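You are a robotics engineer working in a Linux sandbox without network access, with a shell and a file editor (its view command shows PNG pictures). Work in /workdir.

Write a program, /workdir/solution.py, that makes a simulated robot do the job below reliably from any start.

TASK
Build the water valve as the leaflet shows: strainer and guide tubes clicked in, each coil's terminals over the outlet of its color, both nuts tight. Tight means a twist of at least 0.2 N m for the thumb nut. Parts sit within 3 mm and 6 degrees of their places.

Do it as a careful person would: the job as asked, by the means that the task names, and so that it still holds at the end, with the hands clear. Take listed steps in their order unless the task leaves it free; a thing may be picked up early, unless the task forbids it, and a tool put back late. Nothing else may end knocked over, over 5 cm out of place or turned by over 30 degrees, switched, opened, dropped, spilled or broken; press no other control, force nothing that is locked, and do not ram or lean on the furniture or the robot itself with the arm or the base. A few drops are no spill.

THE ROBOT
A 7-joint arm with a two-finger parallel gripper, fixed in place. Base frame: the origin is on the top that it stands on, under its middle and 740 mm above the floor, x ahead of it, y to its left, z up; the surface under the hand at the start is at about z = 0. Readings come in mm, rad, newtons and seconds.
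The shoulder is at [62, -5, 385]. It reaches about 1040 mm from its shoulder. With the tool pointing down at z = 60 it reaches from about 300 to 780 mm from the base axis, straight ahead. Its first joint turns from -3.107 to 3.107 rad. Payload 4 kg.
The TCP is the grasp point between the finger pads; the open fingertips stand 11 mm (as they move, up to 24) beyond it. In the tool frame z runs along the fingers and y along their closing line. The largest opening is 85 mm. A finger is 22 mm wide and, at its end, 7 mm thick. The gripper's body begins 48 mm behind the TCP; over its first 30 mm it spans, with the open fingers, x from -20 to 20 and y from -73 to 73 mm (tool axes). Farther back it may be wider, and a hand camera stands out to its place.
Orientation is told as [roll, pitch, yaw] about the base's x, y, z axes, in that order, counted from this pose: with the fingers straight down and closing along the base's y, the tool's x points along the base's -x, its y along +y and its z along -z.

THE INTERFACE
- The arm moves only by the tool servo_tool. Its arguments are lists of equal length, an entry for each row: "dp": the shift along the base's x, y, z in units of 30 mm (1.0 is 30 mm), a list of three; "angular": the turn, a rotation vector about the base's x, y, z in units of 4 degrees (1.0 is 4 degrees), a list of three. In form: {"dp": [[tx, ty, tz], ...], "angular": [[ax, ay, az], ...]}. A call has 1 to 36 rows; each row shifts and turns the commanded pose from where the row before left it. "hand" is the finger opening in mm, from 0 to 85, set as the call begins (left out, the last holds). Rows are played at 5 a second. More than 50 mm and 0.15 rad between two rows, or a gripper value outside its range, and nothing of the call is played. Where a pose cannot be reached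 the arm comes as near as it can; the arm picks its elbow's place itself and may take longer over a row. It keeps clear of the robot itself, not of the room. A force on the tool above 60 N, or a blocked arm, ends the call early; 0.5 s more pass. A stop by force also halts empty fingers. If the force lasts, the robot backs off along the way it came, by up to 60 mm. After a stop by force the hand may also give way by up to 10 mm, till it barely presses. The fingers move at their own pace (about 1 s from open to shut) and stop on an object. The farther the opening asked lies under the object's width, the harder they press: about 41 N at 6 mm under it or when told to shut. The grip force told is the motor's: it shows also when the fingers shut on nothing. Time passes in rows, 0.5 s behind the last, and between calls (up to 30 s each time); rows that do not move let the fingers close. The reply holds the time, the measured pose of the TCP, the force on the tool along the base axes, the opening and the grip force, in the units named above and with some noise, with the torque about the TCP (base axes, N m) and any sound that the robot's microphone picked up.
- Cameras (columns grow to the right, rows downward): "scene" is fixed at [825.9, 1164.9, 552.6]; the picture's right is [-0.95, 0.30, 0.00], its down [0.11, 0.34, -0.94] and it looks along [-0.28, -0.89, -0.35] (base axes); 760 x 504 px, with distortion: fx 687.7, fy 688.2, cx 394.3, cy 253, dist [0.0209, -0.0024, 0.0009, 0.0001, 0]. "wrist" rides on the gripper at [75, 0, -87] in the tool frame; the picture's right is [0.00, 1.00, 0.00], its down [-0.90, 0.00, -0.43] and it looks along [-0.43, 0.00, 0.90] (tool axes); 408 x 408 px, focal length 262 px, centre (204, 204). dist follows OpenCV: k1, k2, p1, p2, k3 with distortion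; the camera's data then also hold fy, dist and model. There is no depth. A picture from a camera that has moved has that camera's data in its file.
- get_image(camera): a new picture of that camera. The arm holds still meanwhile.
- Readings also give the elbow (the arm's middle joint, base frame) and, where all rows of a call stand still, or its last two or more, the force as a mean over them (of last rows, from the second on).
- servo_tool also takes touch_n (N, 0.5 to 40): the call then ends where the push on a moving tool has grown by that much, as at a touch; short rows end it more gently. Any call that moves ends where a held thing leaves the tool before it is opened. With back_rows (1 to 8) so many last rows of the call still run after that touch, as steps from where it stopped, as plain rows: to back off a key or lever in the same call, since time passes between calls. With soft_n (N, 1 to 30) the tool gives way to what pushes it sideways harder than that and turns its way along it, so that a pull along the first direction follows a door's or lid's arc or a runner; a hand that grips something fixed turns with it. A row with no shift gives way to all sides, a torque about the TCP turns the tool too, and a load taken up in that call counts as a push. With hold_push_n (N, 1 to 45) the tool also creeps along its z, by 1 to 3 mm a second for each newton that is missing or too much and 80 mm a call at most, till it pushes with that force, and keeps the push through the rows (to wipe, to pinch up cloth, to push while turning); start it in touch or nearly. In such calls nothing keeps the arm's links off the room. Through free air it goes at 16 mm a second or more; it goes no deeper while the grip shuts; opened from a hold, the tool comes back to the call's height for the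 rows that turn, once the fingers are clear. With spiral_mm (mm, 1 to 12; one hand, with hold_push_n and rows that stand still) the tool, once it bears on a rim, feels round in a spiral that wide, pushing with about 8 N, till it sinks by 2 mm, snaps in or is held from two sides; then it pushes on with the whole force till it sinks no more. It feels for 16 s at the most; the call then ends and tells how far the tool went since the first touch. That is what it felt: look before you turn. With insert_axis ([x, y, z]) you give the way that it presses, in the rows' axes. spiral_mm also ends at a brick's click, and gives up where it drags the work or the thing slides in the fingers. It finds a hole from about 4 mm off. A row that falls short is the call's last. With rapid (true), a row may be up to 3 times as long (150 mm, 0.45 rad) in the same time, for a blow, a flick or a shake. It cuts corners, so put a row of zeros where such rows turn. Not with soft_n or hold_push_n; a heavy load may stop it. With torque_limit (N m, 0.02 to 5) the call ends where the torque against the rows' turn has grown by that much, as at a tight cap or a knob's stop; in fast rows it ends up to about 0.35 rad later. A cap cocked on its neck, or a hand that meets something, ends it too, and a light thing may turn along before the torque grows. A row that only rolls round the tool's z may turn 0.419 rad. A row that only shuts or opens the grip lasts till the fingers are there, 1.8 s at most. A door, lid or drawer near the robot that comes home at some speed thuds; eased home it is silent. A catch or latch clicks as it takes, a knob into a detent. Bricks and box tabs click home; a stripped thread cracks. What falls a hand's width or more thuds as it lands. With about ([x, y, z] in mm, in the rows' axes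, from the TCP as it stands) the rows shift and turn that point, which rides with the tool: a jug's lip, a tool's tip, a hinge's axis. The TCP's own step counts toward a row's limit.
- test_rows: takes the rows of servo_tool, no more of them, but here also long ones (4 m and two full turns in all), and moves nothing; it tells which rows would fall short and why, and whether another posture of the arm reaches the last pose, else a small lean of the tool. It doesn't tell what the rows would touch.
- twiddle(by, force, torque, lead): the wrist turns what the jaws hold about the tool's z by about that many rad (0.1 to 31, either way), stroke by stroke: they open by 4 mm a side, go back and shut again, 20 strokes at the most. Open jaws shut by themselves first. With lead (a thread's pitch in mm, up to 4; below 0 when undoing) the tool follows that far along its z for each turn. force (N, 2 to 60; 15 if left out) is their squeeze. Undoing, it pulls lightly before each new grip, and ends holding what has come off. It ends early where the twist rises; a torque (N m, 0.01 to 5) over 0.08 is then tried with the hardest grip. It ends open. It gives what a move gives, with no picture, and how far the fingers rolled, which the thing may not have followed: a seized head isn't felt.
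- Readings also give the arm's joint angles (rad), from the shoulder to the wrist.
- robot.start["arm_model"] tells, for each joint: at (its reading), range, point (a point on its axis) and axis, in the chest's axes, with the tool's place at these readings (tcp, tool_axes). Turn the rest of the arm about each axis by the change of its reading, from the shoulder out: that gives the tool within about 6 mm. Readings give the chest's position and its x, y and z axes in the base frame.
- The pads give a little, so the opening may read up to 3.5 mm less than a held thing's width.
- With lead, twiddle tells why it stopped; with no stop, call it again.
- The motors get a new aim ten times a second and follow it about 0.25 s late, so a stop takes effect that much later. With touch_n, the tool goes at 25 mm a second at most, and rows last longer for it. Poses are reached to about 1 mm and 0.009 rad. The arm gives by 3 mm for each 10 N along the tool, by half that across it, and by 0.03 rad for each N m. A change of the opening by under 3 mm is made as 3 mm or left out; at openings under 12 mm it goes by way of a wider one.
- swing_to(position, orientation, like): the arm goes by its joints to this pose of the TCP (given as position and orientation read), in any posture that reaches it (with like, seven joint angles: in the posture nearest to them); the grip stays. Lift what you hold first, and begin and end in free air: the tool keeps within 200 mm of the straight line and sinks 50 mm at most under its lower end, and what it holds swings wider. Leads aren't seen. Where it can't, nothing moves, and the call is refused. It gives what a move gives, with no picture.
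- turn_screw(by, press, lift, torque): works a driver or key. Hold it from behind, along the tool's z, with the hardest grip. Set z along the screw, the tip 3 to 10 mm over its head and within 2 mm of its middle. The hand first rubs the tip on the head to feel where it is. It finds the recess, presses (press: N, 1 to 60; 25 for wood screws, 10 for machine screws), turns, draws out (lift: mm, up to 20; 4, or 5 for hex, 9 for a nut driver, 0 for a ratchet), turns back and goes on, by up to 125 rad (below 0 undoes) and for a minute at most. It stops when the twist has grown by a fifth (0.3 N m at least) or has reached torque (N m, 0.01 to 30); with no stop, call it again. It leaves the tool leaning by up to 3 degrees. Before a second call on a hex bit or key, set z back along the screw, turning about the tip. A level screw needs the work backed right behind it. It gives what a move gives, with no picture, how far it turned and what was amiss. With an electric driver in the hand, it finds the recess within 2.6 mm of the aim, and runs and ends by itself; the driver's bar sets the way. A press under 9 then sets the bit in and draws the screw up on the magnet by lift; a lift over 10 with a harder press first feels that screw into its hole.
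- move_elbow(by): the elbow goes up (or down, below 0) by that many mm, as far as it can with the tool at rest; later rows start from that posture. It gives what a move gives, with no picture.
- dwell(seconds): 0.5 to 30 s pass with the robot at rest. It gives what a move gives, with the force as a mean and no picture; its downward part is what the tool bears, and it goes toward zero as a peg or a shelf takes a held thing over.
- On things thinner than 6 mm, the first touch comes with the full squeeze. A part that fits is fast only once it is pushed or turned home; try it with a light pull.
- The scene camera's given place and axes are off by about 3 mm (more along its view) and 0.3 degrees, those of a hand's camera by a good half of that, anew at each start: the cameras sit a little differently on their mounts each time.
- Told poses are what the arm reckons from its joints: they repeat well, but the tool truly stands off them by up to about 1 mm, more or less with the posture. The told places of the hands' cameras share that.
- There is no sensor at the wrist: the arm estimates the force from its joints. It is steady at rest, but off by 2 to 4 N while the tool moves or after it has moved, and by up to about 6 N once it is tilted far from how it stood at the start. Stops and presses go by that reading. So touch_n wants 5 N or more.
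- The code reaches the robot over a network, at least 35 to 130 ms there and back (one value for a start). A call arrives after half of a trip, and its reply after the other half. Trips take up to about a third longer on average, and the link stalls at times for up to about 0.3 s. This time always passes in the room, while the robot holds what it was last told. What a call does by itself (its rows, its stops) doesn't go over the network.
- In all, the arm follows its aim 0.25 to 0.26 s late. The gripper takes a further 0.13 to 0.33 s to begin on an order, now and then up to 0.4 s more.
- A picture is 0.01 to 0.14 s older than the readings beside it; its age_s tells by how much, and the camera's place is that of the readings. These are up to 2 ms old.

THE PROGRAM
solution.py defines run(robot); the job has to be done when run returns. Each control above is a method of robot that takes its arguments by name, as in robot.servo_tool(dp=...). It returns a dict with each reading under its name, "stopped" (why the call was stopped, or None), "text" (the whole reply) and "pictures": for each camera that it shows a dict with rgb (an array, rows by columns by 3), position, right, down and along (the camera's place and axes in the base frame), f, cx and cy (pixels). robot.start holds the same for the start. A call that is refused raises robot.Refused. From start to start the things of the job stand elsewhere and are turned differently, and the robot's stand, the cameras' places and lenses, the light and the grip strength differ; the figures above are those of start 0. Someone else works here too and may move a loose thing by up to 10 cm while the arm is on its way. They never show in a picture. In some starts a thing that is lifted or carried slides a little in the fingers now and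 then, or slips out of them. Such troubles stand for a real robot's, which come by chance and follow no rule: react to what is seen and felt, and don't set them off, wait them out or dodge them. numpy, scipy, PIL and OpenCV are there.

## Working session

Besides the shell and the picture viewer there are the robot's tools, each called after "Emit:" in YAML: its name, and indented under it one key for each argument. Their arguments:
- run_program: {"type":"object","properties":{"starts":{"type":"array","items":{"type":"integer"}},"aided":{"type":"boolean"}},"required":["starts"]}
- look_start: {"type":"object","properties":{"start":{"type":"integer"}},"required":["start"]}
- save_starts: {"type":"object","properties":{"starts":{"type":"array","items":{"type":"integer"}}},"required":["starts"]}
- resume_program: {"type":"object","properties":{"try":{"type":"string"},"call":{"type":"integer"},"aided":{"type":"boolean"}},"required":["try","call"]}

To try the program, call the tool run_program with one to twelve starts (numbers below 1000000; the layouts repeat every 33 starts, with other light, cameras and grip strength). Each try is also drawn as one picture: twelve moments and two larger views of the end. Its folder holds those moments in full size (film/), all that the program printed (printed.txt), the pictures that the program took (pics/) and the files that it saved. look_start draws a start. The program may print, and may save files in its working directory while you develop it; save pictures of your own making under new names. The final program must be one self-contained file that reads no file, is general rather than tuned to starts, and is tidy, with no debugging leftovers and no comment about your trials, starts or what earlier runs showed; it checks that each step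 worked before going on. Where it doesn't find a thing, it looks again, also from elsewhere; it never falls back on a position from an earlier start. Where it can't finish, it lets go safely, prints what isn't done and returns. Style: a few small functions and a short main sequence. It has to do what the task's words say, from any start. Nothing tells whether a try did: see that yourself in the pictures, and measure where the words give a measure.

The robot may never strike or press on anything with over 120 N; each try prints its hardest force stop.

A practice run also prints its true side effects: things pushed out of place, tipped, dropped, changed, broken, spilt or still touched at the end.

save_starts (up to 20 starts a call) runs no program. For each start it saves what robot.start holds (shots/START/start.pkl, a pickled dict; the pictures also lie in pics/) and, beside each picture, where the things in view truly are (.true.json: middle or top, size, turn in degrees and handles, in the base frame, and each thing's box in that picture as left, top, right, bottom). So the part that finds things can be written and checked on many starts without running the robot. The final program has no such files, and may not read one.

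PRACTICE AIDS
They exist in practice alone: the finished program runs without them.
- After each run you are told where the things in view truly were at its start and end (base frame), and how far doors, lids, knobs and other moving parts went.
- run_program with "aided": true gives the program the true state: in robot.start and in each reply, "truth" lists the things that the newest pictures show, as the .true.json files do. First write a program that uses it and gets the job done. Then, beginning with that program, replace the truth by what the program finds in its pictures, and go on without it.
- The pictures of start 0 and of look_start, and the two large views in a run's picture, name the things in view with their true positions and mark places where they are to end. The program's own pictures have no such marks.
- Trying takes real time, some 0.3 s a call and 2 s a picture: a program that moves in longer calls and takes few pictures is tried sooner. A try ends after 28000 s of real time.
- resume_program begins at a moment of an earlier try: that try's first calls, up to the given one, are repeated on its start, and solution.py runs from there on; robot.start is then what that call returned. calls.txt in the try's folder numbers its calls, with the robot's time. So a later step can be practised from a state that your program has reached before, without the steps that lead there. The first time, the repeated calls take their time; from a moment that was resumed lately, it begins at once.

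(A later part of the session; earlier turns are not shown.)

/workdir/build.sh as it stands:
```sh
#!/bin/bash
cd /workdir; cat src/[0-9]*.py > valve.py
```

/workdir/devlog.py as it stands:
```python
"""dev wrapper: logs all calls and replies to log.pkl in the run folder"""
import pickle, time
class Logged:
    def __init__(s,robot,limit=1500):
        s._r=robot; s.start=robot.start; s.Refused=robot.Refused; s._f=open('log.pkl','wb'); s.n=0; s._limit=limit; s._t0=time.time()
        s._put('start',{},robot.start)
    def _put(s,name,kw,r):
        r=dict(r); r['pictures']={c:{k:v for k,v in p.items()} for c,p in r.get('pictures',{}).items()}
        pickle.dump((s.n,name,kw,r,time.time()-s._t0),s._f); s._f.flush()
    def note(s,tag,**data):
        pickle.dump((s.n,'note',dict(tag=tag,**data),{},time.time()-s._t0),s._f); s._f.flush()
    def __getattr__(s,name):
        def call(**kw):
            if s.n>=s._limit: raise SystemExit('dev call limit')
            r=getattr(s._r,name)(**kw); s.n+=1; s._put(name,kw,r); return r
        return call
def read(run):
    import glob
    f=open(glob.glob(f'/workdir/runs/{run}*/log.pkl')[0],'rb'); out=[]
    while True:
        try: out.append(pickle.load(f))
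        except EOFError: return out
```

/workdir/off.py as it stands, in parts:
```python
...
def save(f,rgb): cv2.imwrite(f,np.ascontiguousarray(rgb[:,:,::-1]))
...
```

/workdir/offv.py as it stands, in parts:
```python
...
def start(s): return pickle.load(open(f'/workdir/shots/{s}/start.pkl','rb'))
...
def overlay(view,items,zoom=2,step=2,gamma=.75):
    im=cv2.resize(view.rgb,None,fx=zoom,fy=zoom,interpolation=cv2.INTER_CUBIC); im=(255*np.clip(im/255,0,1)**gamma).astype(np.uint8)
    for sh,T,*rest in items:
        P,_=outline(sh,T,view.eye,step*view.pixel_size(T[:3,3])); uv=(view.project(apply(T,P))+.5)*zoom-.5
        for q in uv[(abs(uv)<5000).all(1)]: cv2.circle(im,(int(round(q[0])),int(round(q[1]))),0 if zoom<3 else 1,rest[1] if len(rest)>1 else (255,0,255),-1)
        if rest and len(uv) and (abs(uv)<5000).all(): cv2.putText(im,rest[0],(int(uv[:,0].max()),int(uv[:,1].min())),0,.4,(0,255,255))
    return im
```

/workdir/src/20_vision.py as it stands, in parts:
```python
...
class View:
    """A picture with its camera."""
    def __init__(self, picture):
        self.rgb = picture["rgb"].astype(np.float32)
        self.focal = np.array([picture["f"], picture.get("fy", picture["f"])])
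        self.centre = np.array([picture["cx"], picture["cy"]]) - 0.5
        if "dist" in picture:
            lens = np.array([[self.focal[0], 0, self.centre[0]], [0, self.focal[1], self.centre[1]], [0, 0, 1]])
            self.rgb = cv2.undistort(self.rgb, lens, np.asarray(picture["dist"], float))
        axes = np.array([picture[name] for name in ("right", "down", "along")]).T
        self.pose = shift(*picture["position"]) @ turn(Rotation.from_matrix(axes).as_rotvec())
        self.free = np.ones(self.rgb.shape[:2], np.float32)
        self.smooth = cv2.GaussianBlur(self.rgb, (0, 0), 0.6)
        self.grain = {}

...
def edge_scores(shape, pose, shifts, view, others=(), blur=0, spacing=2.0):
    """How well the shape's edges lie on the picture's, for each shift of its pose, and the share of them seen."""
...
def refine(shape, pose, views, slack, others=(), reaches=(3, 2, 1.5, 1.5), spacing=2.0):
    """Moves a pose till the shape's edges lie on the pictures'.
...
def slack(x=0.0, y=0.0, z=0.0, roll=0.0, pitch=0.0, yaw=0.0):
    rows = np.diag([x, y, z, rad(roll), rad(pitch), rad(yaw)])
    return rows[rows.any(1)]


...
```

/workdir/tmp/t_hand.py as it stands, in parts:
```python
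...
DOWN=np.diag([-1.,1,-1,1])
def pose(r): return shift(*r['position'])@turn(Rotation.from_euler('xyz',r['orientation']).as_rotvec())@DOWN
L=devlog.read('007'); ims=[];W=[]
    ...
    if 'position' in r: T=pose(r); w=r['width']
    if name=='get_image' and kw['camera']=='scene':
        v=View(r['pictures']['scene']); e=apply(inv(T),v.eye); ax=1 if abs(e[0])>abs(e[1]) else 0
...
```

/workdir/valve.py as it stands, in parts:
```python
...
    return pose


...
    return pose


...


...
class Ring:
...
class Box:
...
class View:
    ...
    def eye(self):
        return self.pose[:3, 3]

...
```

View /workdir/tmp/a.png

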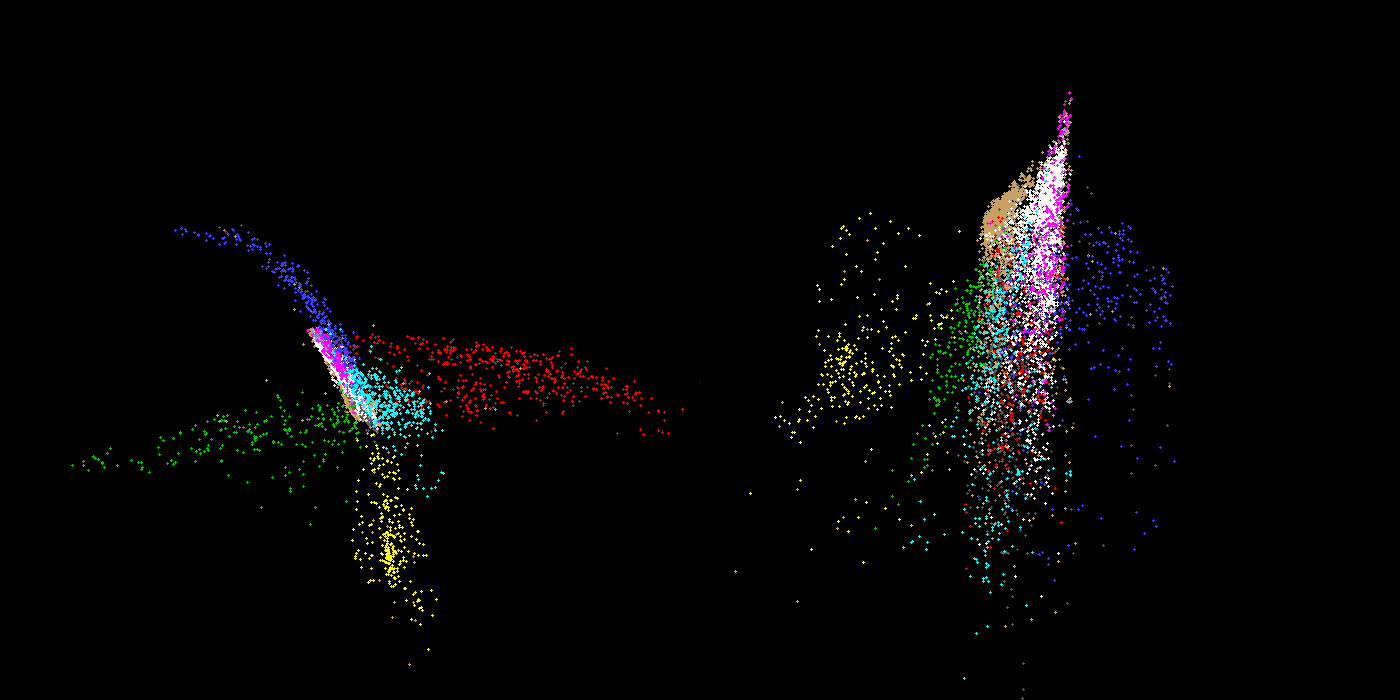

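```bash
cd /workdir; cat >> src/15_models.py <<'E'
DOWN = np.diag([-1.0, 1, -1, 1])
ARM_BASE = [Box((-330, 118), (-140, 140), (0, 110))]
HAND_BODY = [Box((-20, 20), (-42, 42), (-100, -47)), Ring(39, -190, -97), Ring(50, -350, -190),
             Box((-58, -35), (-16, 16), (-118, -79)), Box((35, 78), (-48, 48), (-166, -134))]
HAND_CAMERA = [Box((60, 95), (-16, 16), (-119, -81)), Box((35, 60), (-6, 6), (-128, -104))]


def fingertip(width):
    """How far beyond the TCP the fingers end at this opening."""
    return np.sqrt(57 ** 2 - (width / 2 - 6) ** 2) - 32.8


def fingers(width):
    """The two pads first, then the links behind them, in the tool's frame."""
    tip, pad = fingertip(width), width / 2
    spans = [(11, pad, pad + 6.5, tip - 37.5, tip), (11, pad + 6.5, pad + 14, tip - 40, tip - 6),
             (14, pad + 1, pad + 19, tip - 58, tip - 35), (14, pad + 1, pad + 33, tip - 62, tip - 43),
             (20, pad * 0.6, pad + 16, tip - 75, tip - 53), (14, 30, 62 + pad / 4, -96, tip - 60)]
    return [Box((-x, x), sorted((side * inner, side * outer)), (back, front))
            for x, inner, outer, back, front in spans for side in (-1, 1)]

E
./build.sh; cat > tmp/t_pad.py <<'E'
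from offv import *
import devlog
def pose(r): return shift(*r['position'])@turn(Rotation.from_euler('xyz',r['orientation']).as_rotvec())@DOWN
MOUNT=None
out=[];ims=[]
def padfit(pic,r,sl):
    v=View(pic); T=pose(r); v.pose=inv(T)@v.pose   # tool frame
    sh=fingers(r['width'])[:2]; oth=[(fingers(r['width'])[4:],np.eye(4))]
    P=refine(sh,np.eye(4),[v],sl,others=oth,reaches=(9,6,4,3,2,1.5))
    return v,sh,P
for s in range(33):
    r=start(s); v,sh,P=padfit(r['pictures']['wrist'],r,slack(3,3,3,.3,.3,.4))
    e=np.r_[P[:3,3],np.degrees(rotation_between(np.eye(4),P))]; out.append(e)
    print(s,r['width'],e.round(2),v.pose[:3,3].round(1),edge_scores(sh,P,np.zeros((1,3)),v)[0].round(2))
    if s in(0,2,5,8): ims.append(overlay(v,[(sh,P)],zoom=4,gamma=.5)[900:1450])
print(np.mean(out,0).round(2),np.std(out,0).round(2))
for n,name,kw,r,t in devlog.read('007'):
    if 'position' in r: last=r
    if name=='get_image' and kw['camera']=='wrist':
        v,sh,P=padfit(r['pictures']['wrist'],last,slack(3,3,3,.3,.3,.4)); print(last['width'],P[:3,3].round(2))
off.save('tmp/a.png',np.vstack(ims[:2]))
E
python3 tmp/t_pad.py
```

```text
0 85.1 [ 0.56 -0.19  1.78  0.09  0.04 -0.05] [ 75.8   0.2 -87.4] [0.64]
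1 85.2 [ 0.92 -1.83  1.05  0.02 -0.06 -0.23] [ 75.6  -0.7 -87.3] [0.59]
2 85.2 [ 2.57  0.78  0.09  0.05 -0.1  -0.95] [ 75.5   0.5 -87.2] [0.48]
3 85.2 [ 0.33  1.13 -0.07 -0.12 -0.14 -0.03] [ 74.3   0.6 -87.4] [0.48]
4 85.1 [ 0.58  1.29 -0.45 -0.05 -0.09  0.1 ] [ 75.5   0.9 -87. ] [0.64]
5 85.3 [ 1.77 -0.31 -2.55 -0.07 -0.06  0.05] [ 74.2   0.1 -87.3] [0.51]
6 85.3 [ 1.37  1.36 -1.19 -0.13  0.01  0.23] [ 74.4  -0.2 -87.3] [0.47]
7 85.3 [ 1.82 -0.89 -3.17  0.1  -0.09 -0.04] [ 74.6  -0.2 -87.4] [0.48]
8 85.1 [-0.46 -0.46 -0.45  0.04 -0.01 -0.13] [ 75.1  -0.7 -87.6] [0.61]
9 85.1 [-1.07  1.51  0.33  0.01 -0.02  0.32] [ 74.7  -0.4 -87.3] [0.46]
10 85.0 [-1.14  1.11  1.9  -0.16 -0.05  0.04] [ 73.9   0.2 -87.2] [0.61]
11 85.3 [ 0.16  0.42 -1.92  0.09  0.01 -0.2 ] [ 76.3   0.2 -87.4] [0.21]
12 85.3 [-0.14  0.93  2.31 -0.13 -0.12 -0.14] [ 75.3  -0.8 -87.5] [0.62]
13 85.1 [ 1.09  1.47  0.73  0.01 -0.15  0.19] [ 74.8  -0.4 -87.3] [0.62]
14 85.1 [ 0.56  1.53 -2.09  0.01 -0.06  0.11] [ 75.    1.  -87.5] [0.66]
15 85.2 [ 1.17  0.82 -1.91  0.   -0.11 -0.07] [ 74.8   0.4 -87.2] [0.63]
16 85.3 [ 0.54  0.06 -2.07 -0.12 -0.05  0.06] [ 74.9  -0.5 -87.7] [0.61]
17 85.1 [ 1.49 -1.02  1.31 -0.   -0.03  0.14] [ 75.6  -0.5 -87.3] [0.63]
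18 85.2 [ 0.78  1.48 -0.88  0.12 -0.05  0.12] [ 74.7   0.  -87.4] [0.6]
19 85.1 [-1.06  1.9   1.13  0.01 -0.05  0.06] [ 75.7   0.3 -87.2] [0.66]
20 85.1 [ 1.46 -0.38 -3.68  0.02 -0.    0.04] [ 75.4  -0.8 -87.4] [0.64]
21 85.1 [-1.42  1.38  1.92  0.   -0.05  0.1 ] [ 74.4   0.6 -87.6] [0.62]
22 85.2 [ 0.21  0.63 -1.31  0.1  -0.02  0.08] [ 74.6   0.6 -87.5] [0.56]
23 85.2 [-0.3  -0.03 -1.   -0.07 -0.05 -0.04] [ 74.4  -0.6 -87.2] [0.62]
24 85.1 [ 2.96 -0.49 -2.44  0.12 -0.11 -0.25] [ 74.7  -0.5 -87.2] [0.62]
25 85.2 [ 2.02 -1.32 -2.96 -0.19 -0.04 -0.13] [ 74.9   0.3 -87.3] [0.68]
26 85.2 [ 0.21  1.38  0.01 -0.09  0.01  0.33] [ 75.3   0.7 -87.3] [0.57]
27 85.2 [ 0.58 -1.72 -1.12  0.72  0.   -0.47] [ 74.5   0.  -87.2] [0.5]
28 85.1 [ 0.34 -0.65  1.43  0.05 -0.05  0.05] [ 75.7  -0.3 -87.3] [0.7]
29 85.3 [ 0.15  0.83  1.11 -0.01 -0.07  0.02] [ 75.1   0.5 -87.6] [0.66]
30 85.1 [ 0.85  0.46 -2.04  0.05 -0.07 -0.01] [ 74.8  -0.5 -87.4] [0.63]
31 85.3 [-0.16 -0.31  1.05  0.03 -0.04  0.1 ] [ 75.7   0.4 -87.6] [0.61]
32 85.0 [ 0.67  0.35  1.34  0.02 -0.15 -0.12] [ 75.3   0.4 -87.4] [0.69]
[ 0.59  0.34 -0.42  0.02 -0.06 -0.02] [1.01 1.01 1.67 0.15 0.05 0.23]
85.2 [ 1.55 -0.95  0.93]
45.2 [-0.38 -0.5   0.85]
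25.2 [-0.29 -0.51 -3.35]
10.5 [-1.18 -0.52 -2.05]
0.0 [-2.81  0.03  0.72]
```

View /workdir/tmp/a.png

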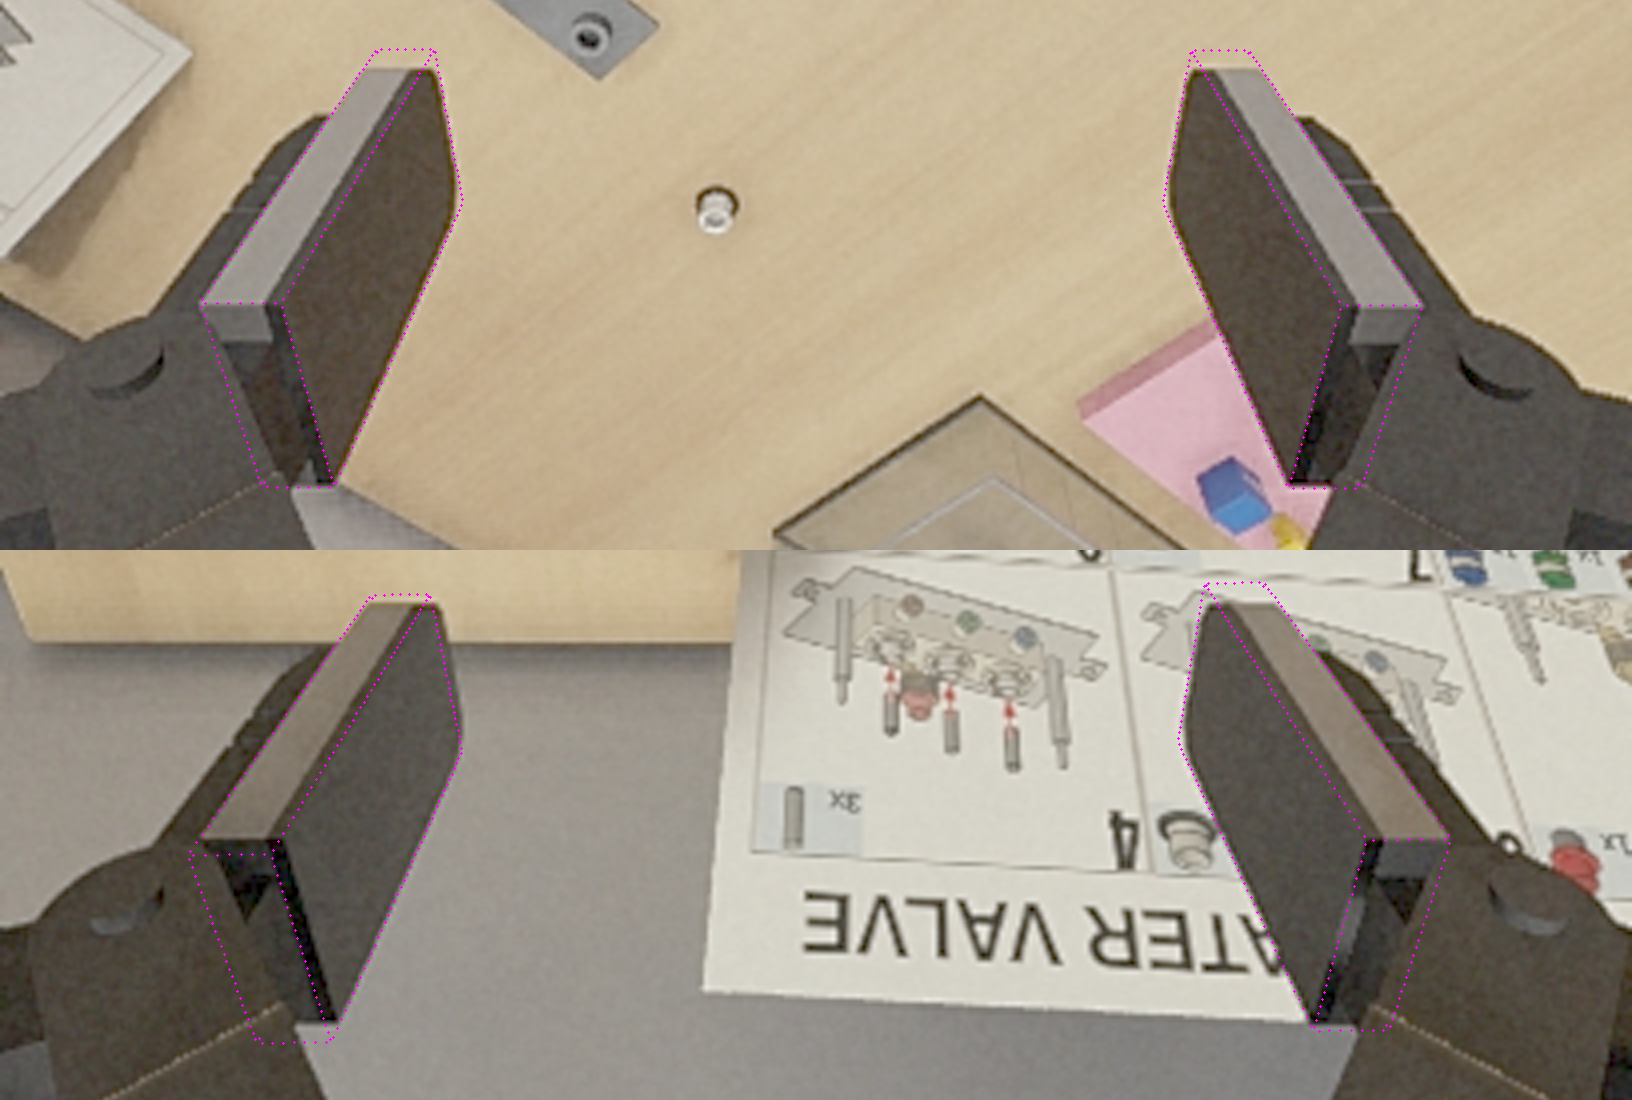

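```bash
cd /workdir; ls; cat src/10_geometry.py
```

```text
__pycache__
build.sh
devlib.py
devlog.py
meas.py
off.py
offv.py
pics
runs
shots
solution.py
src
start0
tmp
tools_montage.py
valve.py
"""Builds the three-way water valve of the leaflet.

Every thing is described by a few rings and boxes. The same shapes are matched to the edges and colours in the
pictures to find the things, and are used to keep the hand clear of them. Lengths are in mm, angles in rad,
and a pose is a 4 x 4 matrix.
"""
import itertools

import cv2
import numpy as np
from scipy.optimize import least_squares
from scipy.spatial.transform import Rotation

# ---------------------------------------------------------------- poses

X, Y, Z = np.eye(3)
inv, norm, rad = np.linalg.inv, np.linalg.norm, np.radians


def unit(v):
    return v / np.maximum(norm(v, axis=-1, keepdims=True), 1e-9)


def wrap(angle):
    return (angle + np.pi) % (2 * np.pi) - np.pi


def shift(x=0.0, y=0.0, z=0.0):
    pose = np.eye(4)
    pose[:3, 3] = x, y, z
    return pose


def turn(rotation_vector):
    pose = np.eye(4)
    pose[:3, :3] = cv2.Rodrigues(np.asarray(rotation_vector, float))[0]
    return pose


def apply(pose, points):
    return np.asarray(points, float) @ pose[:3, :3].T + pose[:3, 3]


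def rotation_between(start, end):
    return Rotation.from_matrix(end[:3, :3] @ start[:3, :3].T).as_rotvec()


def heading(vector):
    return np.arctan2(vector[1], vector[0])


def spread(low, high, step):
    """The middles of equal pieces of an interval, each about `step` long."""
    count = max(1, round((high - low) / step))
    return low + (np.arange(count) + 0.5) * (high - low) / count


# ---------------------------------------------------------------- shapes

class Ring:
    """A tube about the z axis of `pose`; with no bore it is a cylinder."""

    def __init__(self, radius, low, high, paint=None, bore=0.0, pose=np.eye(4), rims="TBt"):
        self.radius, self.low, self.high, self.paint, self.bore = radius, low, high, paint, bore
        self.pose, self.back, self.rims = pose, inv(pose), rims

    def circle(self, radius, z, step):
        angle = spread(0, 2 * np.pi, min(step / radius, 0.8))
        out = np.stack([np.cos(angle), np.sin(angle), 0 * angle], 1)
        return out * radius + Z * z, np.cross(Z, out)

    def edges(self, eye, step):
        """Points and directions on the rims (T, B: top and bottom; t, b: those of the bore) and the outline."""
        rims = {"T": (self.radius, self.high), "B": (self.radius, self.low),
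                "t": (self.bore, self.high), "b": (self.bore, self.low)}
        found = [self.circle(*rims[key], step) for key in self.rims if rims[key][0]]
        away = norm(eye[:2])
        if away > self.radius and self.high - self.low > 3:
            z = spread(self.low, self.high, step)[:, None]
            for angle in heading(eye) + np.arccos(self.radius / away) * np.array([-1, 1]):
                found.append((self.radius * np.array([np.cos(angle), np.sin(angle), 0]) + Z * z, Z + 0 * z))
        return found

    def surface(self, step):
        faces = [(r, z) for r in spread(self.bore, self.radius, step) for z in (self.low, self.high)]
        side = [(self.radius, z) for z in spread(self.low, self.high, step)]
        return np.vstack([self.circle(r, z, step)[0] for r, z in faces + side])

    def distance(self, p):
        gap = np.stack([norm(p[..., :2], axis=-1) - self.radius, np.maximum(self.low - p[..., 2], p[..., 2] - self.high)])
        return norm(np.maximum(gap, 0), axis=0) + np.minimum(gap.max(0), 0)

    def hides(self, eye, p, skin=0.2):
        ray = eye - p + 1e-9
        ends = (np.array([[self.low + skin], [self.high - skin]]) - p[:, 2]) / ray[:, 2]
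        square, middle = (ray[:, :2] ** 2).sum(1), (p[:, :2] * ray[:, :2]).sum(1)
        half = np.sqrt(np.maximum(middle ** 2 - square * ((p[:, :2] ** 2).sum(1) - (self.radius - skin) ** 2), 0))
        enter = np.maximum(np.maximum(ends.min(0), (-middle - half) / square), 0)
        leave = np.minimum(np.minimum(ends.max(0), (-middle + half) / square), 1)
        widest = np.maximum(*(norm(p[:, :2] + ray[:, :2] * t[:, None], axis=1) for t in (enter, leave)))
        return (enter < leave) & (widest > self.bore + skin if self.bore else True)


class Box:
    """A box along the axes of `pose`, with round holes (x, y, radius) in its top."""

    def __init__(self, xs, ys, zs, paint=None, pose=np.eye(4), holes=()):
        self.ends = np.array([xs, ys, zs], float).T
        self.paint, self.pose, self.back, self.holes = paint, pose, inv(pose), holes

    def edges(self, eye, step):
        found = []
        for axis in range(3):
            run = spread(*self.ends[:, axis], step)
            sides = [[run] if i == axis else self.ends[:, i] for i in range(3)]
            thin = self.ends[1, 2] - self.ends[0, 2] <= 3
            if thin and axis == 2:
                continue
            if thin:
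                sides[2] = sides[2][1:]
            for corner in itertools.product(*sides):
                found.append((np.stack(np.broadcast_arrays(*corner), 1), np.tile(np.eye(3)[axis], (len(run), 1))))
        for x, y, radius in self.holes:
            points, directions = Ring(radius, 0, 0).circle(radius, self.ends[1, 2], step)
            found.append((points + (x, y, 0), directions))
        return found

    def surface(self, step):
        runs = [spread(*self.ends[:, i], step) for i in range(3)]
        faces = [np.meshgrid(*[self.ends[:, i] if i == axis else runs[i] for i in range(3)]) for axis in range(3)]
        return np.vstack([np.stack(face, -1).reshape(-1, 3) for face in faces])

    def distance(self, p):
        gap = np.maximum(self.ends[0] - p, p - self.ends[1])
        return norm(np.maximum(gap, 0), axis=-1) + np.minimum(gap.max(-1), 0)

    def hides(self, eye, p, skin=0.2):
        ends = (self.ends[:, None] + np.array([skin, -skin])[:, None, None] - p) / (eye - p + 1e-9)
        return np.maximum(ends.min(0).max(1), 0) < np.minimum(ends.max(0).min(1), 1)


def distance(shape, pose, points):
    """How far each point lies outside the shape."""
    local = apply(inv(pose), points)
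    return np.min([piece.distance(apply(piece.back, local)) for piece in shape], axis=0)


def hidden(shape, pose, eye, points):
    """Which points the shape hides from the eye."""
    both = apply(inv(pose), np.vstack([eye, points]))
    local = [apply(piece.back, both) for piece in shape]
    return np.any([piece.hides(p[0], p[1:]) for piece, p in zip(shape, local)], axis=0)


def outline(shape, pose, eye, step):
    """Points and directions, in the shape's own frame, of the edges that it shows to the eye."""
    local_eye = apply(inv(pose), eye)
    found = [(apply(piece.pose, points), directions @ piece.pose[:3, :3].T)
             for piece in shape for points, directions in piece.edges(apply(piece.back, local_eye), step)]
    points, directions = (np.vstack(column) for column in zip(*found))
    seen = ~hidden(shape, np.eye(4), local_eye, points)
    return points[seen], directions[seen]
```

```bash
cd /workdir; cat src/15_models.py; cat src/20_vision.py; cat offv.py; cat devlog.py; cat tmp/t_scene.py
```

```text
# The valve's frame lies on the table under the middle seat: x runs along the seats, y towards the inlet.
SEATS = {"blue": -46.0, "green": 0.0, "brown": 46.0}
STUDS = (-84.0, 84.0)
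INLET = (0.0, 52.0)
PLATE = Box((-99.5, 99.5), (-49.5, 69.5), (0, 3))
VALVE = [PLATE, Box((-67.7, 67.7), (-19.7, 19.7), (3, 28)), Ring(14, 3, 34, "brass", 9.5, shift(*INLET), "Tt"),
         Ring(7.5, -40, -19, None, 0, shift(0, 0, 15) @ turn(X * rad(90)), "")]
for colour, x in SEATS.items():
    outlet = shift(x, 0, 15) @ turn(X * rad(90))
    VALVE += [Ring(17.6, 28, 35, None, 12.4, shift(x)), Ring(4.4, 28, 30, None, 0, shift(x), "T"),
              Ring(7, 19, 35, None, 0, outlet, ""), Ring(8.1, 35, 41, colour, 0, outlet)]
for x in STUDS:
    VALVE += [Ring(5.5, 3, 76, None, 0, shift(x), "T"), Ring(2.9, 76, 96, None, 0, shift(x), ""),
              Box(sorted(np.sign(x) * np.array([99.5, 122])), (-11.7, 11.7), (0, 3))]

# A part's frame lies under its axis, with z up as it sits in the valve.
SHAPES = {
    "strainer": [Ring(8.5, 0, 14, None, rims="B"), Ring(12.8, 14, 17, "red"), Ring(8.2, 17, 28, "red", 4.7)],
    "diaphragm": [Ring(12, 0, 2, "black"), Ring(7.8, 2, 15, "white", 5.5)],
    "plunger": [Ring(4.75, 0, 1.5, "black", rims="B"), Ring(4.75, 1.5, 32), Ring(3.3, 32, 34, "white", rims="T")],
    "tube": [Ring(11.7, 0, 3.8, "white", 8.5, rims="Bb"), Ring(17, 3.8, 7.5, "white", 8.5, rims="TB"),
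             Ring(11.5, 7.5, 16, "white", rims="T"), Ring(7.2, 16, 49.5)],
    "yoke": [Box((-98, 98), (-14.7, 14.7), (0, 2.5), "white",
                 holes=[(x, 0, 8.4) for x in SEATS.values()] + [(x, 0, 3.8) for x in STUDS]),
             Box((-40, 40), (-14.7, -13), (2.5, 14)), Box((-40, 40), (13, 14.7), (2.5, 14))],
    "nut": [Ring(6, 0, 6.2, "brass", 3.3, rims="Bb"), Ring(12.1, 6.2, 17.2, "brass", 3.3)],
}
for colour in SEATS:
    SHAPES[colour + " coil"] = [
        Ring(14.6, 0, 14.7, colour, 7.7, rims="Bb"), Ring(15, 14.7, 23.3, None, 7.7, rims="B"),
        Ring(14.9, 23.3, 27.5, colour, 7.7), Box((-9, 9), (-22.2, -11), (1.5, 11.7), colour),
        Box((-7.8, -1.2), (-30.3, -22.2), (6, 7)), Box((1.2, 7.8), (-30.3, -22.2), (6, 7))]

DOWN = np.diag([-1.0, 1, -1, 1])
ARM_BASE = [Box((-330, 118), (-140, 140), (0, 110))]
HAND_BODY = [Box((-20, 20), (-42, 42), (-100, -47)), Ring(39, -190, -97), Ring(50, -350, -190),
             Box((-58, -35), (-16, 16), (-118, -79)), Box((35, 78), (-48, 48), (-166, -134))]
HAND_CAMERA = [Box((60, 95), (-16, 16), (-119, -81)), Box((35, 60), (-6, 6), (-128, -104))]


def fingertip(width):
    """How far beyond the TCP the fingers end at this opening."""
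    return np.sqrt(57 ** 2 - (width / 2 - 6) ** 2) - 32.8


def fingers(width):
    """The two pads first, then the links behind them, in the tool's frame."""
    tip, pad = fingertip(width), width / 2
    spans = [(11, pad, pad + 6.5, tip - 37.5, tip), (11, pad + 6.5, pad + 14, tip - 40, tip - 6),
             (14, pad + 1, pad + 19, tip - 58, tip - 35), (14, pad + 1, pad + 33, tip - 62, tip - 43),
             (20, pad * 0.6, pad + 16, tip - 75, tip - 53), (14, 30, 62 + pad / 4, -96, tip - 60)]
    return [Box((-x, x), sorted((side * inner, side * outer)), (back, front))
            for x, inner, outer, back, front in spans for side in (-1, 1)]


# ---------------------------------------------------------------- pictures

class View:
    """A picture with its camera."""

    def __init__(self, picture):
        self.rgb = picture["rgb"].astype(np.float32)
        self.focal = np.array([picture["f"], picture.get("fy", picture["f"])])
        self.centre = np.array([picture["cx"], picture["cy"]]) - 0.5
        if "dist" in picture:
            lens = np.array([[self.focal[0], 0, self.centre[0]], [0, self.focal[1], self.centre[1]], [0, 0, 1]])
            self.rgb = cv2.undistort(self.rgb, lens, np.asarray(picture["dist"], float))
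        axes = np.array([picture[name] for name in ("right", "down", "along")]).T
        self.pose = shift(*picture["position"]) @ turn(Rotation.from_matrix(axes).as_rotvec())
        self.free = np.ones(self.rgb.shape[:2], np.float32)
        self.smooth = cv2.GaussianBlur(self.rgb, (0, 0), 0.6)
        self.grain = {}

    @property
    def eye(self):
        return self.pose[:3, 3]

    def project(self, points):
        local = (points - self.eye) @ self.pose[:3, :3]
        return local[..., :2] / np.maximum(local[..., 2:], 1) * self.focal + self.centre

    def ground(self, pixels, z):
        """Where the rays through these pixels meet the height z."""
        flat = (np.asarray(pixels, float) - self.centre) / self.focal
        rays = np.concatenate([flat, np.ones_like(flat[..., :1])], -1) @ self.pose[:3, :3].T
        return self.eye + rays * (z - self.eye[2]) / np.minimum(rays[..., 2:], -1e-3)

    def pixel_size(self, point):
        return norm(point - self.eye) / self.focal[0]

    def edge_field(self, blur):
        """Each pixel's edge as the cosine and sine of twice its direction, near 0 where there is no clear edge."""
        if blur not in self.grain:
            if blur:
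                self.grain[blur] = cv2.GaussianBlur(self.edge_field(0), (0, 0), blur)
            else:
                level = np.log(self.smooth + 30)
                dx, dy = (cv2.Scharr(level, -1, *order, scale=1 / 32) for order in ((1, 0), (0, 1)))
                xx, yy, xy = (dx * dx).sum(2), (dy * dy).sum(2), (dx * dy).sum(2)
                self.grain[0] = np.dstack([yy - xx, -2 * xy]) / (xx + yy + 0.035 ** 2)[..., None] * self.free[..., None]
        return self.grain[blur]


def sample(image, pixels):
    if not pixels.size:
        return np.zeros(pixels.shape[:-1] + image.shape[2:])
    grid = np.asarray(pixels, np.float32).reshape(-1, pixels.shape[-2], 2)
    values = cv2.remap(image, grid, None, cv2.INTER_LINEAR)
    return values.reshape(pixels.shape[:-1] + image.shape[2:])


def seen_edges(shape, pose, view, others, spacing):
    """The shape's edge points (own frame) that nothing hides, their directions in the picture, and their share."""
    points, directions = outline(shape, pose, view.eye, spacing * view.pixel_size(pose[:3, 3]))
    placed = apply(pose, points)
    pixels = view.project(placed)
    along = view.project(apply(pose, points + 0.01 * directions)) - pixels
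    seen = sample(view.free, pixels) > 0.9
    for other, other_pose in others:
        seen &= ~hidden(other, other_pose, view.eye, placed)
    return points[seen], unit(along[seen]), seen.mean()


def edge_scores(shape, pose, shifts, view, others=(), blur=0, spacing=2.0):
    """How well the shape's edges lie on the picture's, for each shift of its pose, and the share of them seen."""
    points, along, share = seen_edges(shape, pose, view, others, spacing)
    if len(points) < 6:
        return np.zeros(len(shifts)), 0.0
    field = sample(view.edge_field(blur), view.project(apply(pose, points) + shifts[:, None]))
    doubled = np.stack([along[:, 0] ** 2 - along[:, 1] ** 2, 2 * along[:, 0] * along[:, 1]], 1)
    return (field * doubled).sum(2).mean(1), share


def square(reach, step):
    run = np.arange(-round(reach / step), round(reach / step) + 1) * step
    return np.array([(x, y, 0.0) for x in run for y in run])


def nearest_edges(view, pixels, across, reach):
    """How far across each point the clearest near edge lies in the picture, and how clear it is."""
    run = np.arange(-reach - 0.75, reach + 0.76, 0.25)
    line = pixels[:, None] + across[:, None] * run[:, None]
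    beside = (across @ [[0, 1], [-1, 0]])[:, None]
    values = sum(sample(view.smooth, line + k * beside) for k in (-1, 0, 1)) / 3
    slope, run = norm(values[:, 4:] - values[:, :-4], axis=2), run[3:-3]
    before, here, after = slope[:, :-2], slope[:, 1:-1], slope[:, 2:]
    worth = ((here >= before) & (here > after)) * np.sqrt(here) * np.exp(-(run / reach) ** 2)
    best = np.arange(len(pixels)), worth.argmax(1)
    between = (before - after)[best] / np.minimum((before - 2 * here + after)[best], -1e-6) / 2
    strength = here[best] / (values.mean((1, 2)) + 30)
    return run[best[1]] + 0.25 * between, (worth[best] > 0) * strength ** 2 / (strength ** 2 + 0.08 ** 2)


def refine(shape, pose, views, slack, others=(), reaches=(3, 2, 1.5, 1.5), spacing=2.0):
    """Moves a pose till the shape's edges lie on the pictures'.

    Each row of `slack` is one way in which the pose may be off, and by how much: a shift and a turn about the
    shape's origin, both along the base's axes.
    """
    def moved(amounts):
        twist = amounts @ slack
        return shift(*pose[:3, 3] + twist[:3]) @ turn(twist[3:]) @ shift(*-pose[:3, 3]) @ pose

    amounts = np.zeros(len(slack))
    for reach in reaches:
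        rows = []
        for view in views:
            points, along, _ = seen_edges(shape, moved(amounts), view, others, spacing)
            if len(points) < 6:
                continue
            across, pixels = along @ [[0, 1], [-1, 0]], view.project(apply(moved(amounts), points))
            slopes = [((view.project(apply(moved(amounts + step), points)) - pixels) * across).sum(1) / 0.01
                      for step in 0.01 * np.eye(len(slack))]
            rows.append(np.column_stack([*nearest_edges(view, pixels, across, reach), *slopes]))
        if not rows:
            break
        table, step = np.vstack(rows), 0 * amounts
        gaps, clear, slopes = table[:, 0], table[:, 1], table[:, 2:]
        for _ in range(8):
            weighted = slopes.T * clear / (1 + ((gaps - slopes @ step) * 2.5 / reach) ** 2) ** 2
            step = np.linalg.solve(weighted @ slopes + np.eye(len(slack)), weighted @ gaps - amounts)
        amounts += step
    return moved(amounts)


def slack(x=0.0, y=0.0, z=0.0, roll=0.0, pitch=0.0, yaw=0.0):
    rows = np.diag([x, y, z, rad(roll), rad(pitch), rad(yaw)])
    return rows[rows.any(1)]


def blobs(mask, least=3):
    _, _, stats, centres = cv2.connectedComponentsWithStats(mask.astype(np.uint8))
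    return centres[1:][stats[1:, cv2.CC_STAT_AREA] >= least]

from valve import *
import off,pickle
KIND={'diaphragm':'diaphragm','valve plunger':'plunger','guide tube':'tube','inlet strainer':'strainer','thumb nut':'nut','blue coil':'blue coil','green coil':'green coil','brown coil':'brown coil','coil yoke':'yoke'}
def true_pose(t):
    k=KIND[t['name']]
    return shift(*t['centre'])@turn(Z*rad(t['yaw']))@turn(X*rad(t['tilt']))@shift(0,3.6 if 'coil' in k else 0,-t['size'][2]/2)
def start(s): return pickle.load(open(f'/workdir/shots/{s}/start.pkl','rb'))
def trues(s): return [(KIND[t['name']],true_pose(t)) for t in off.truth(s) if t['name'] in KIND]
def overlay(view,items,zoom=2,step=2,gamma=.75):
    im=cv2.resize(view.rgb,None,fx=zoom,fy=zoom,interpolation=cv2.INTER_CUBIC); im=(255*np.clip(im/255,0,1)**gamma).astype(np.uint8)
    for sh,T,*rest in items:
        P,_=outline(sh,T,view.eye,step*view.pixel_size(T[:3,3])); uv=(view.project(apply(T,P))+.5)*zoom-.5
        for q in uv[(abs(uv)<5000).all(1)]: cv2.circle(im,(int(round(q[0])),int(round(q[1]))),0 if zoom<3 else 1,rest[1] if len(rest)>1 else (255,0,255),-1)
        if rest and len(uv) and (abs(uv)<5000).all(): cv2.putText(im,rest[0],(int(uv[:,0].max()),int(uv[:,1].min())),0,.4,(0,255,255))
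    return im
"""dev wrapper: logs all calls and replies to log.pkl in the run folder"""
import pickle, time
class Logged:
    def __init__(s,robot,limit=1500):
        s._r=robot; s.start=robot.start; s.Refused=robot.Refused; s._f=open('log.pkl','wb'); s.n=0; s._limit=limit; s._t0=time.time()
        s._put('start',{},robot.start)
    def _put(s,name,kw,r):
        r=dict(r); r['pictures']={c:{k:v for k,v in p.items()} for c,p in r.get('pictures',{}).items()}
        pickle.dump((s.n,name,kw,r,time.time()-s._t0),s._f); s._f.flush()
    def note(s,tag,**data):
        pickle.dump((s.n,'note',dict(tag=tag,**data),{},time.time()-s._t0),s._f); s._f.flush()
    def __getattr__(s,name):
        def call(**kw):
            if s.n>=s._limit: raise SystemExit('dev call limit')
            r=getattr(s._r,name)(**kw); s.n+=1; s._put(name,kw,r); return r
        return call
def read(run):
    import glob
    f=open(glob.glob(f'/workdir/runs/{run}*/log.pkl')[0],'rb'); out=[]
    while True:
        try: out.append(pickle.load(f))
        except EOFError: return out
from valve import *
import off,pickle,time,sys
def find_valve(view):
    r,g,b=np.log(view.smooth+20).transpose(2,0,1)
    best=[]
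    for colour,mask in (('green',g-np.maximum(r,b)>0.08),('blue',(b-r>0.4)&(b>g))):
        for seed in view.ground(blobs(mask),17):
            if not 150<norm(seed[:2])<850: continue
            sh=square(9,3)
            for yaw in rad(np.arange(0,360,5)):
                pose=shift(*seed[:2])@turn(Z*yaw)@shift(-SEATS[colour],39)
                if abs(wrap(heading(pose[:3,1])-heading(pose[:3,3])))>rad(95): continue
                sc,share=edge_scores(VALVE,pose,sh,view,blur=1.0,spacing=3)
                best.append((sc.max()*share,shift(*sh[sc.argmax()])@pose))
    best.sort(key=lambda b:-b[0]); out=[]
    for s,p in best[:6]:
        p=refine(VALVE,p,[view],slack(10,10,0,yaw=5))
        out.append((edge_scores(VALVE,p,np.zeros((1,3)),view)[0][0],p,s))
    return max(out,key=lambda b:b[0]),best
V={};ims=[]
for s in range(33):
    t=time.time()
    v=View(pickle.load(open(f'shots/{s}/start.pkl','rb'))['pictures']['scene'])
    (sc,p,c),best=find_valve(v); V[s]=p
    other=[b[0] for b in best if norm(b[1][:3,3]-p[:3,3])>25]
    print(s,'%.2f coarse %.2f other %.2f'%(sc,c,max(other+[0])),p[:2,3].round(),np.degrees(heading(p[:,0])).round(1),'base in valve frame',inv(p)[:2,3].round(),'n',len(best),'%.1fs'%(time.time()-t))
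pickle.dump(V,open('tmp/V.pkl','wb'))
```

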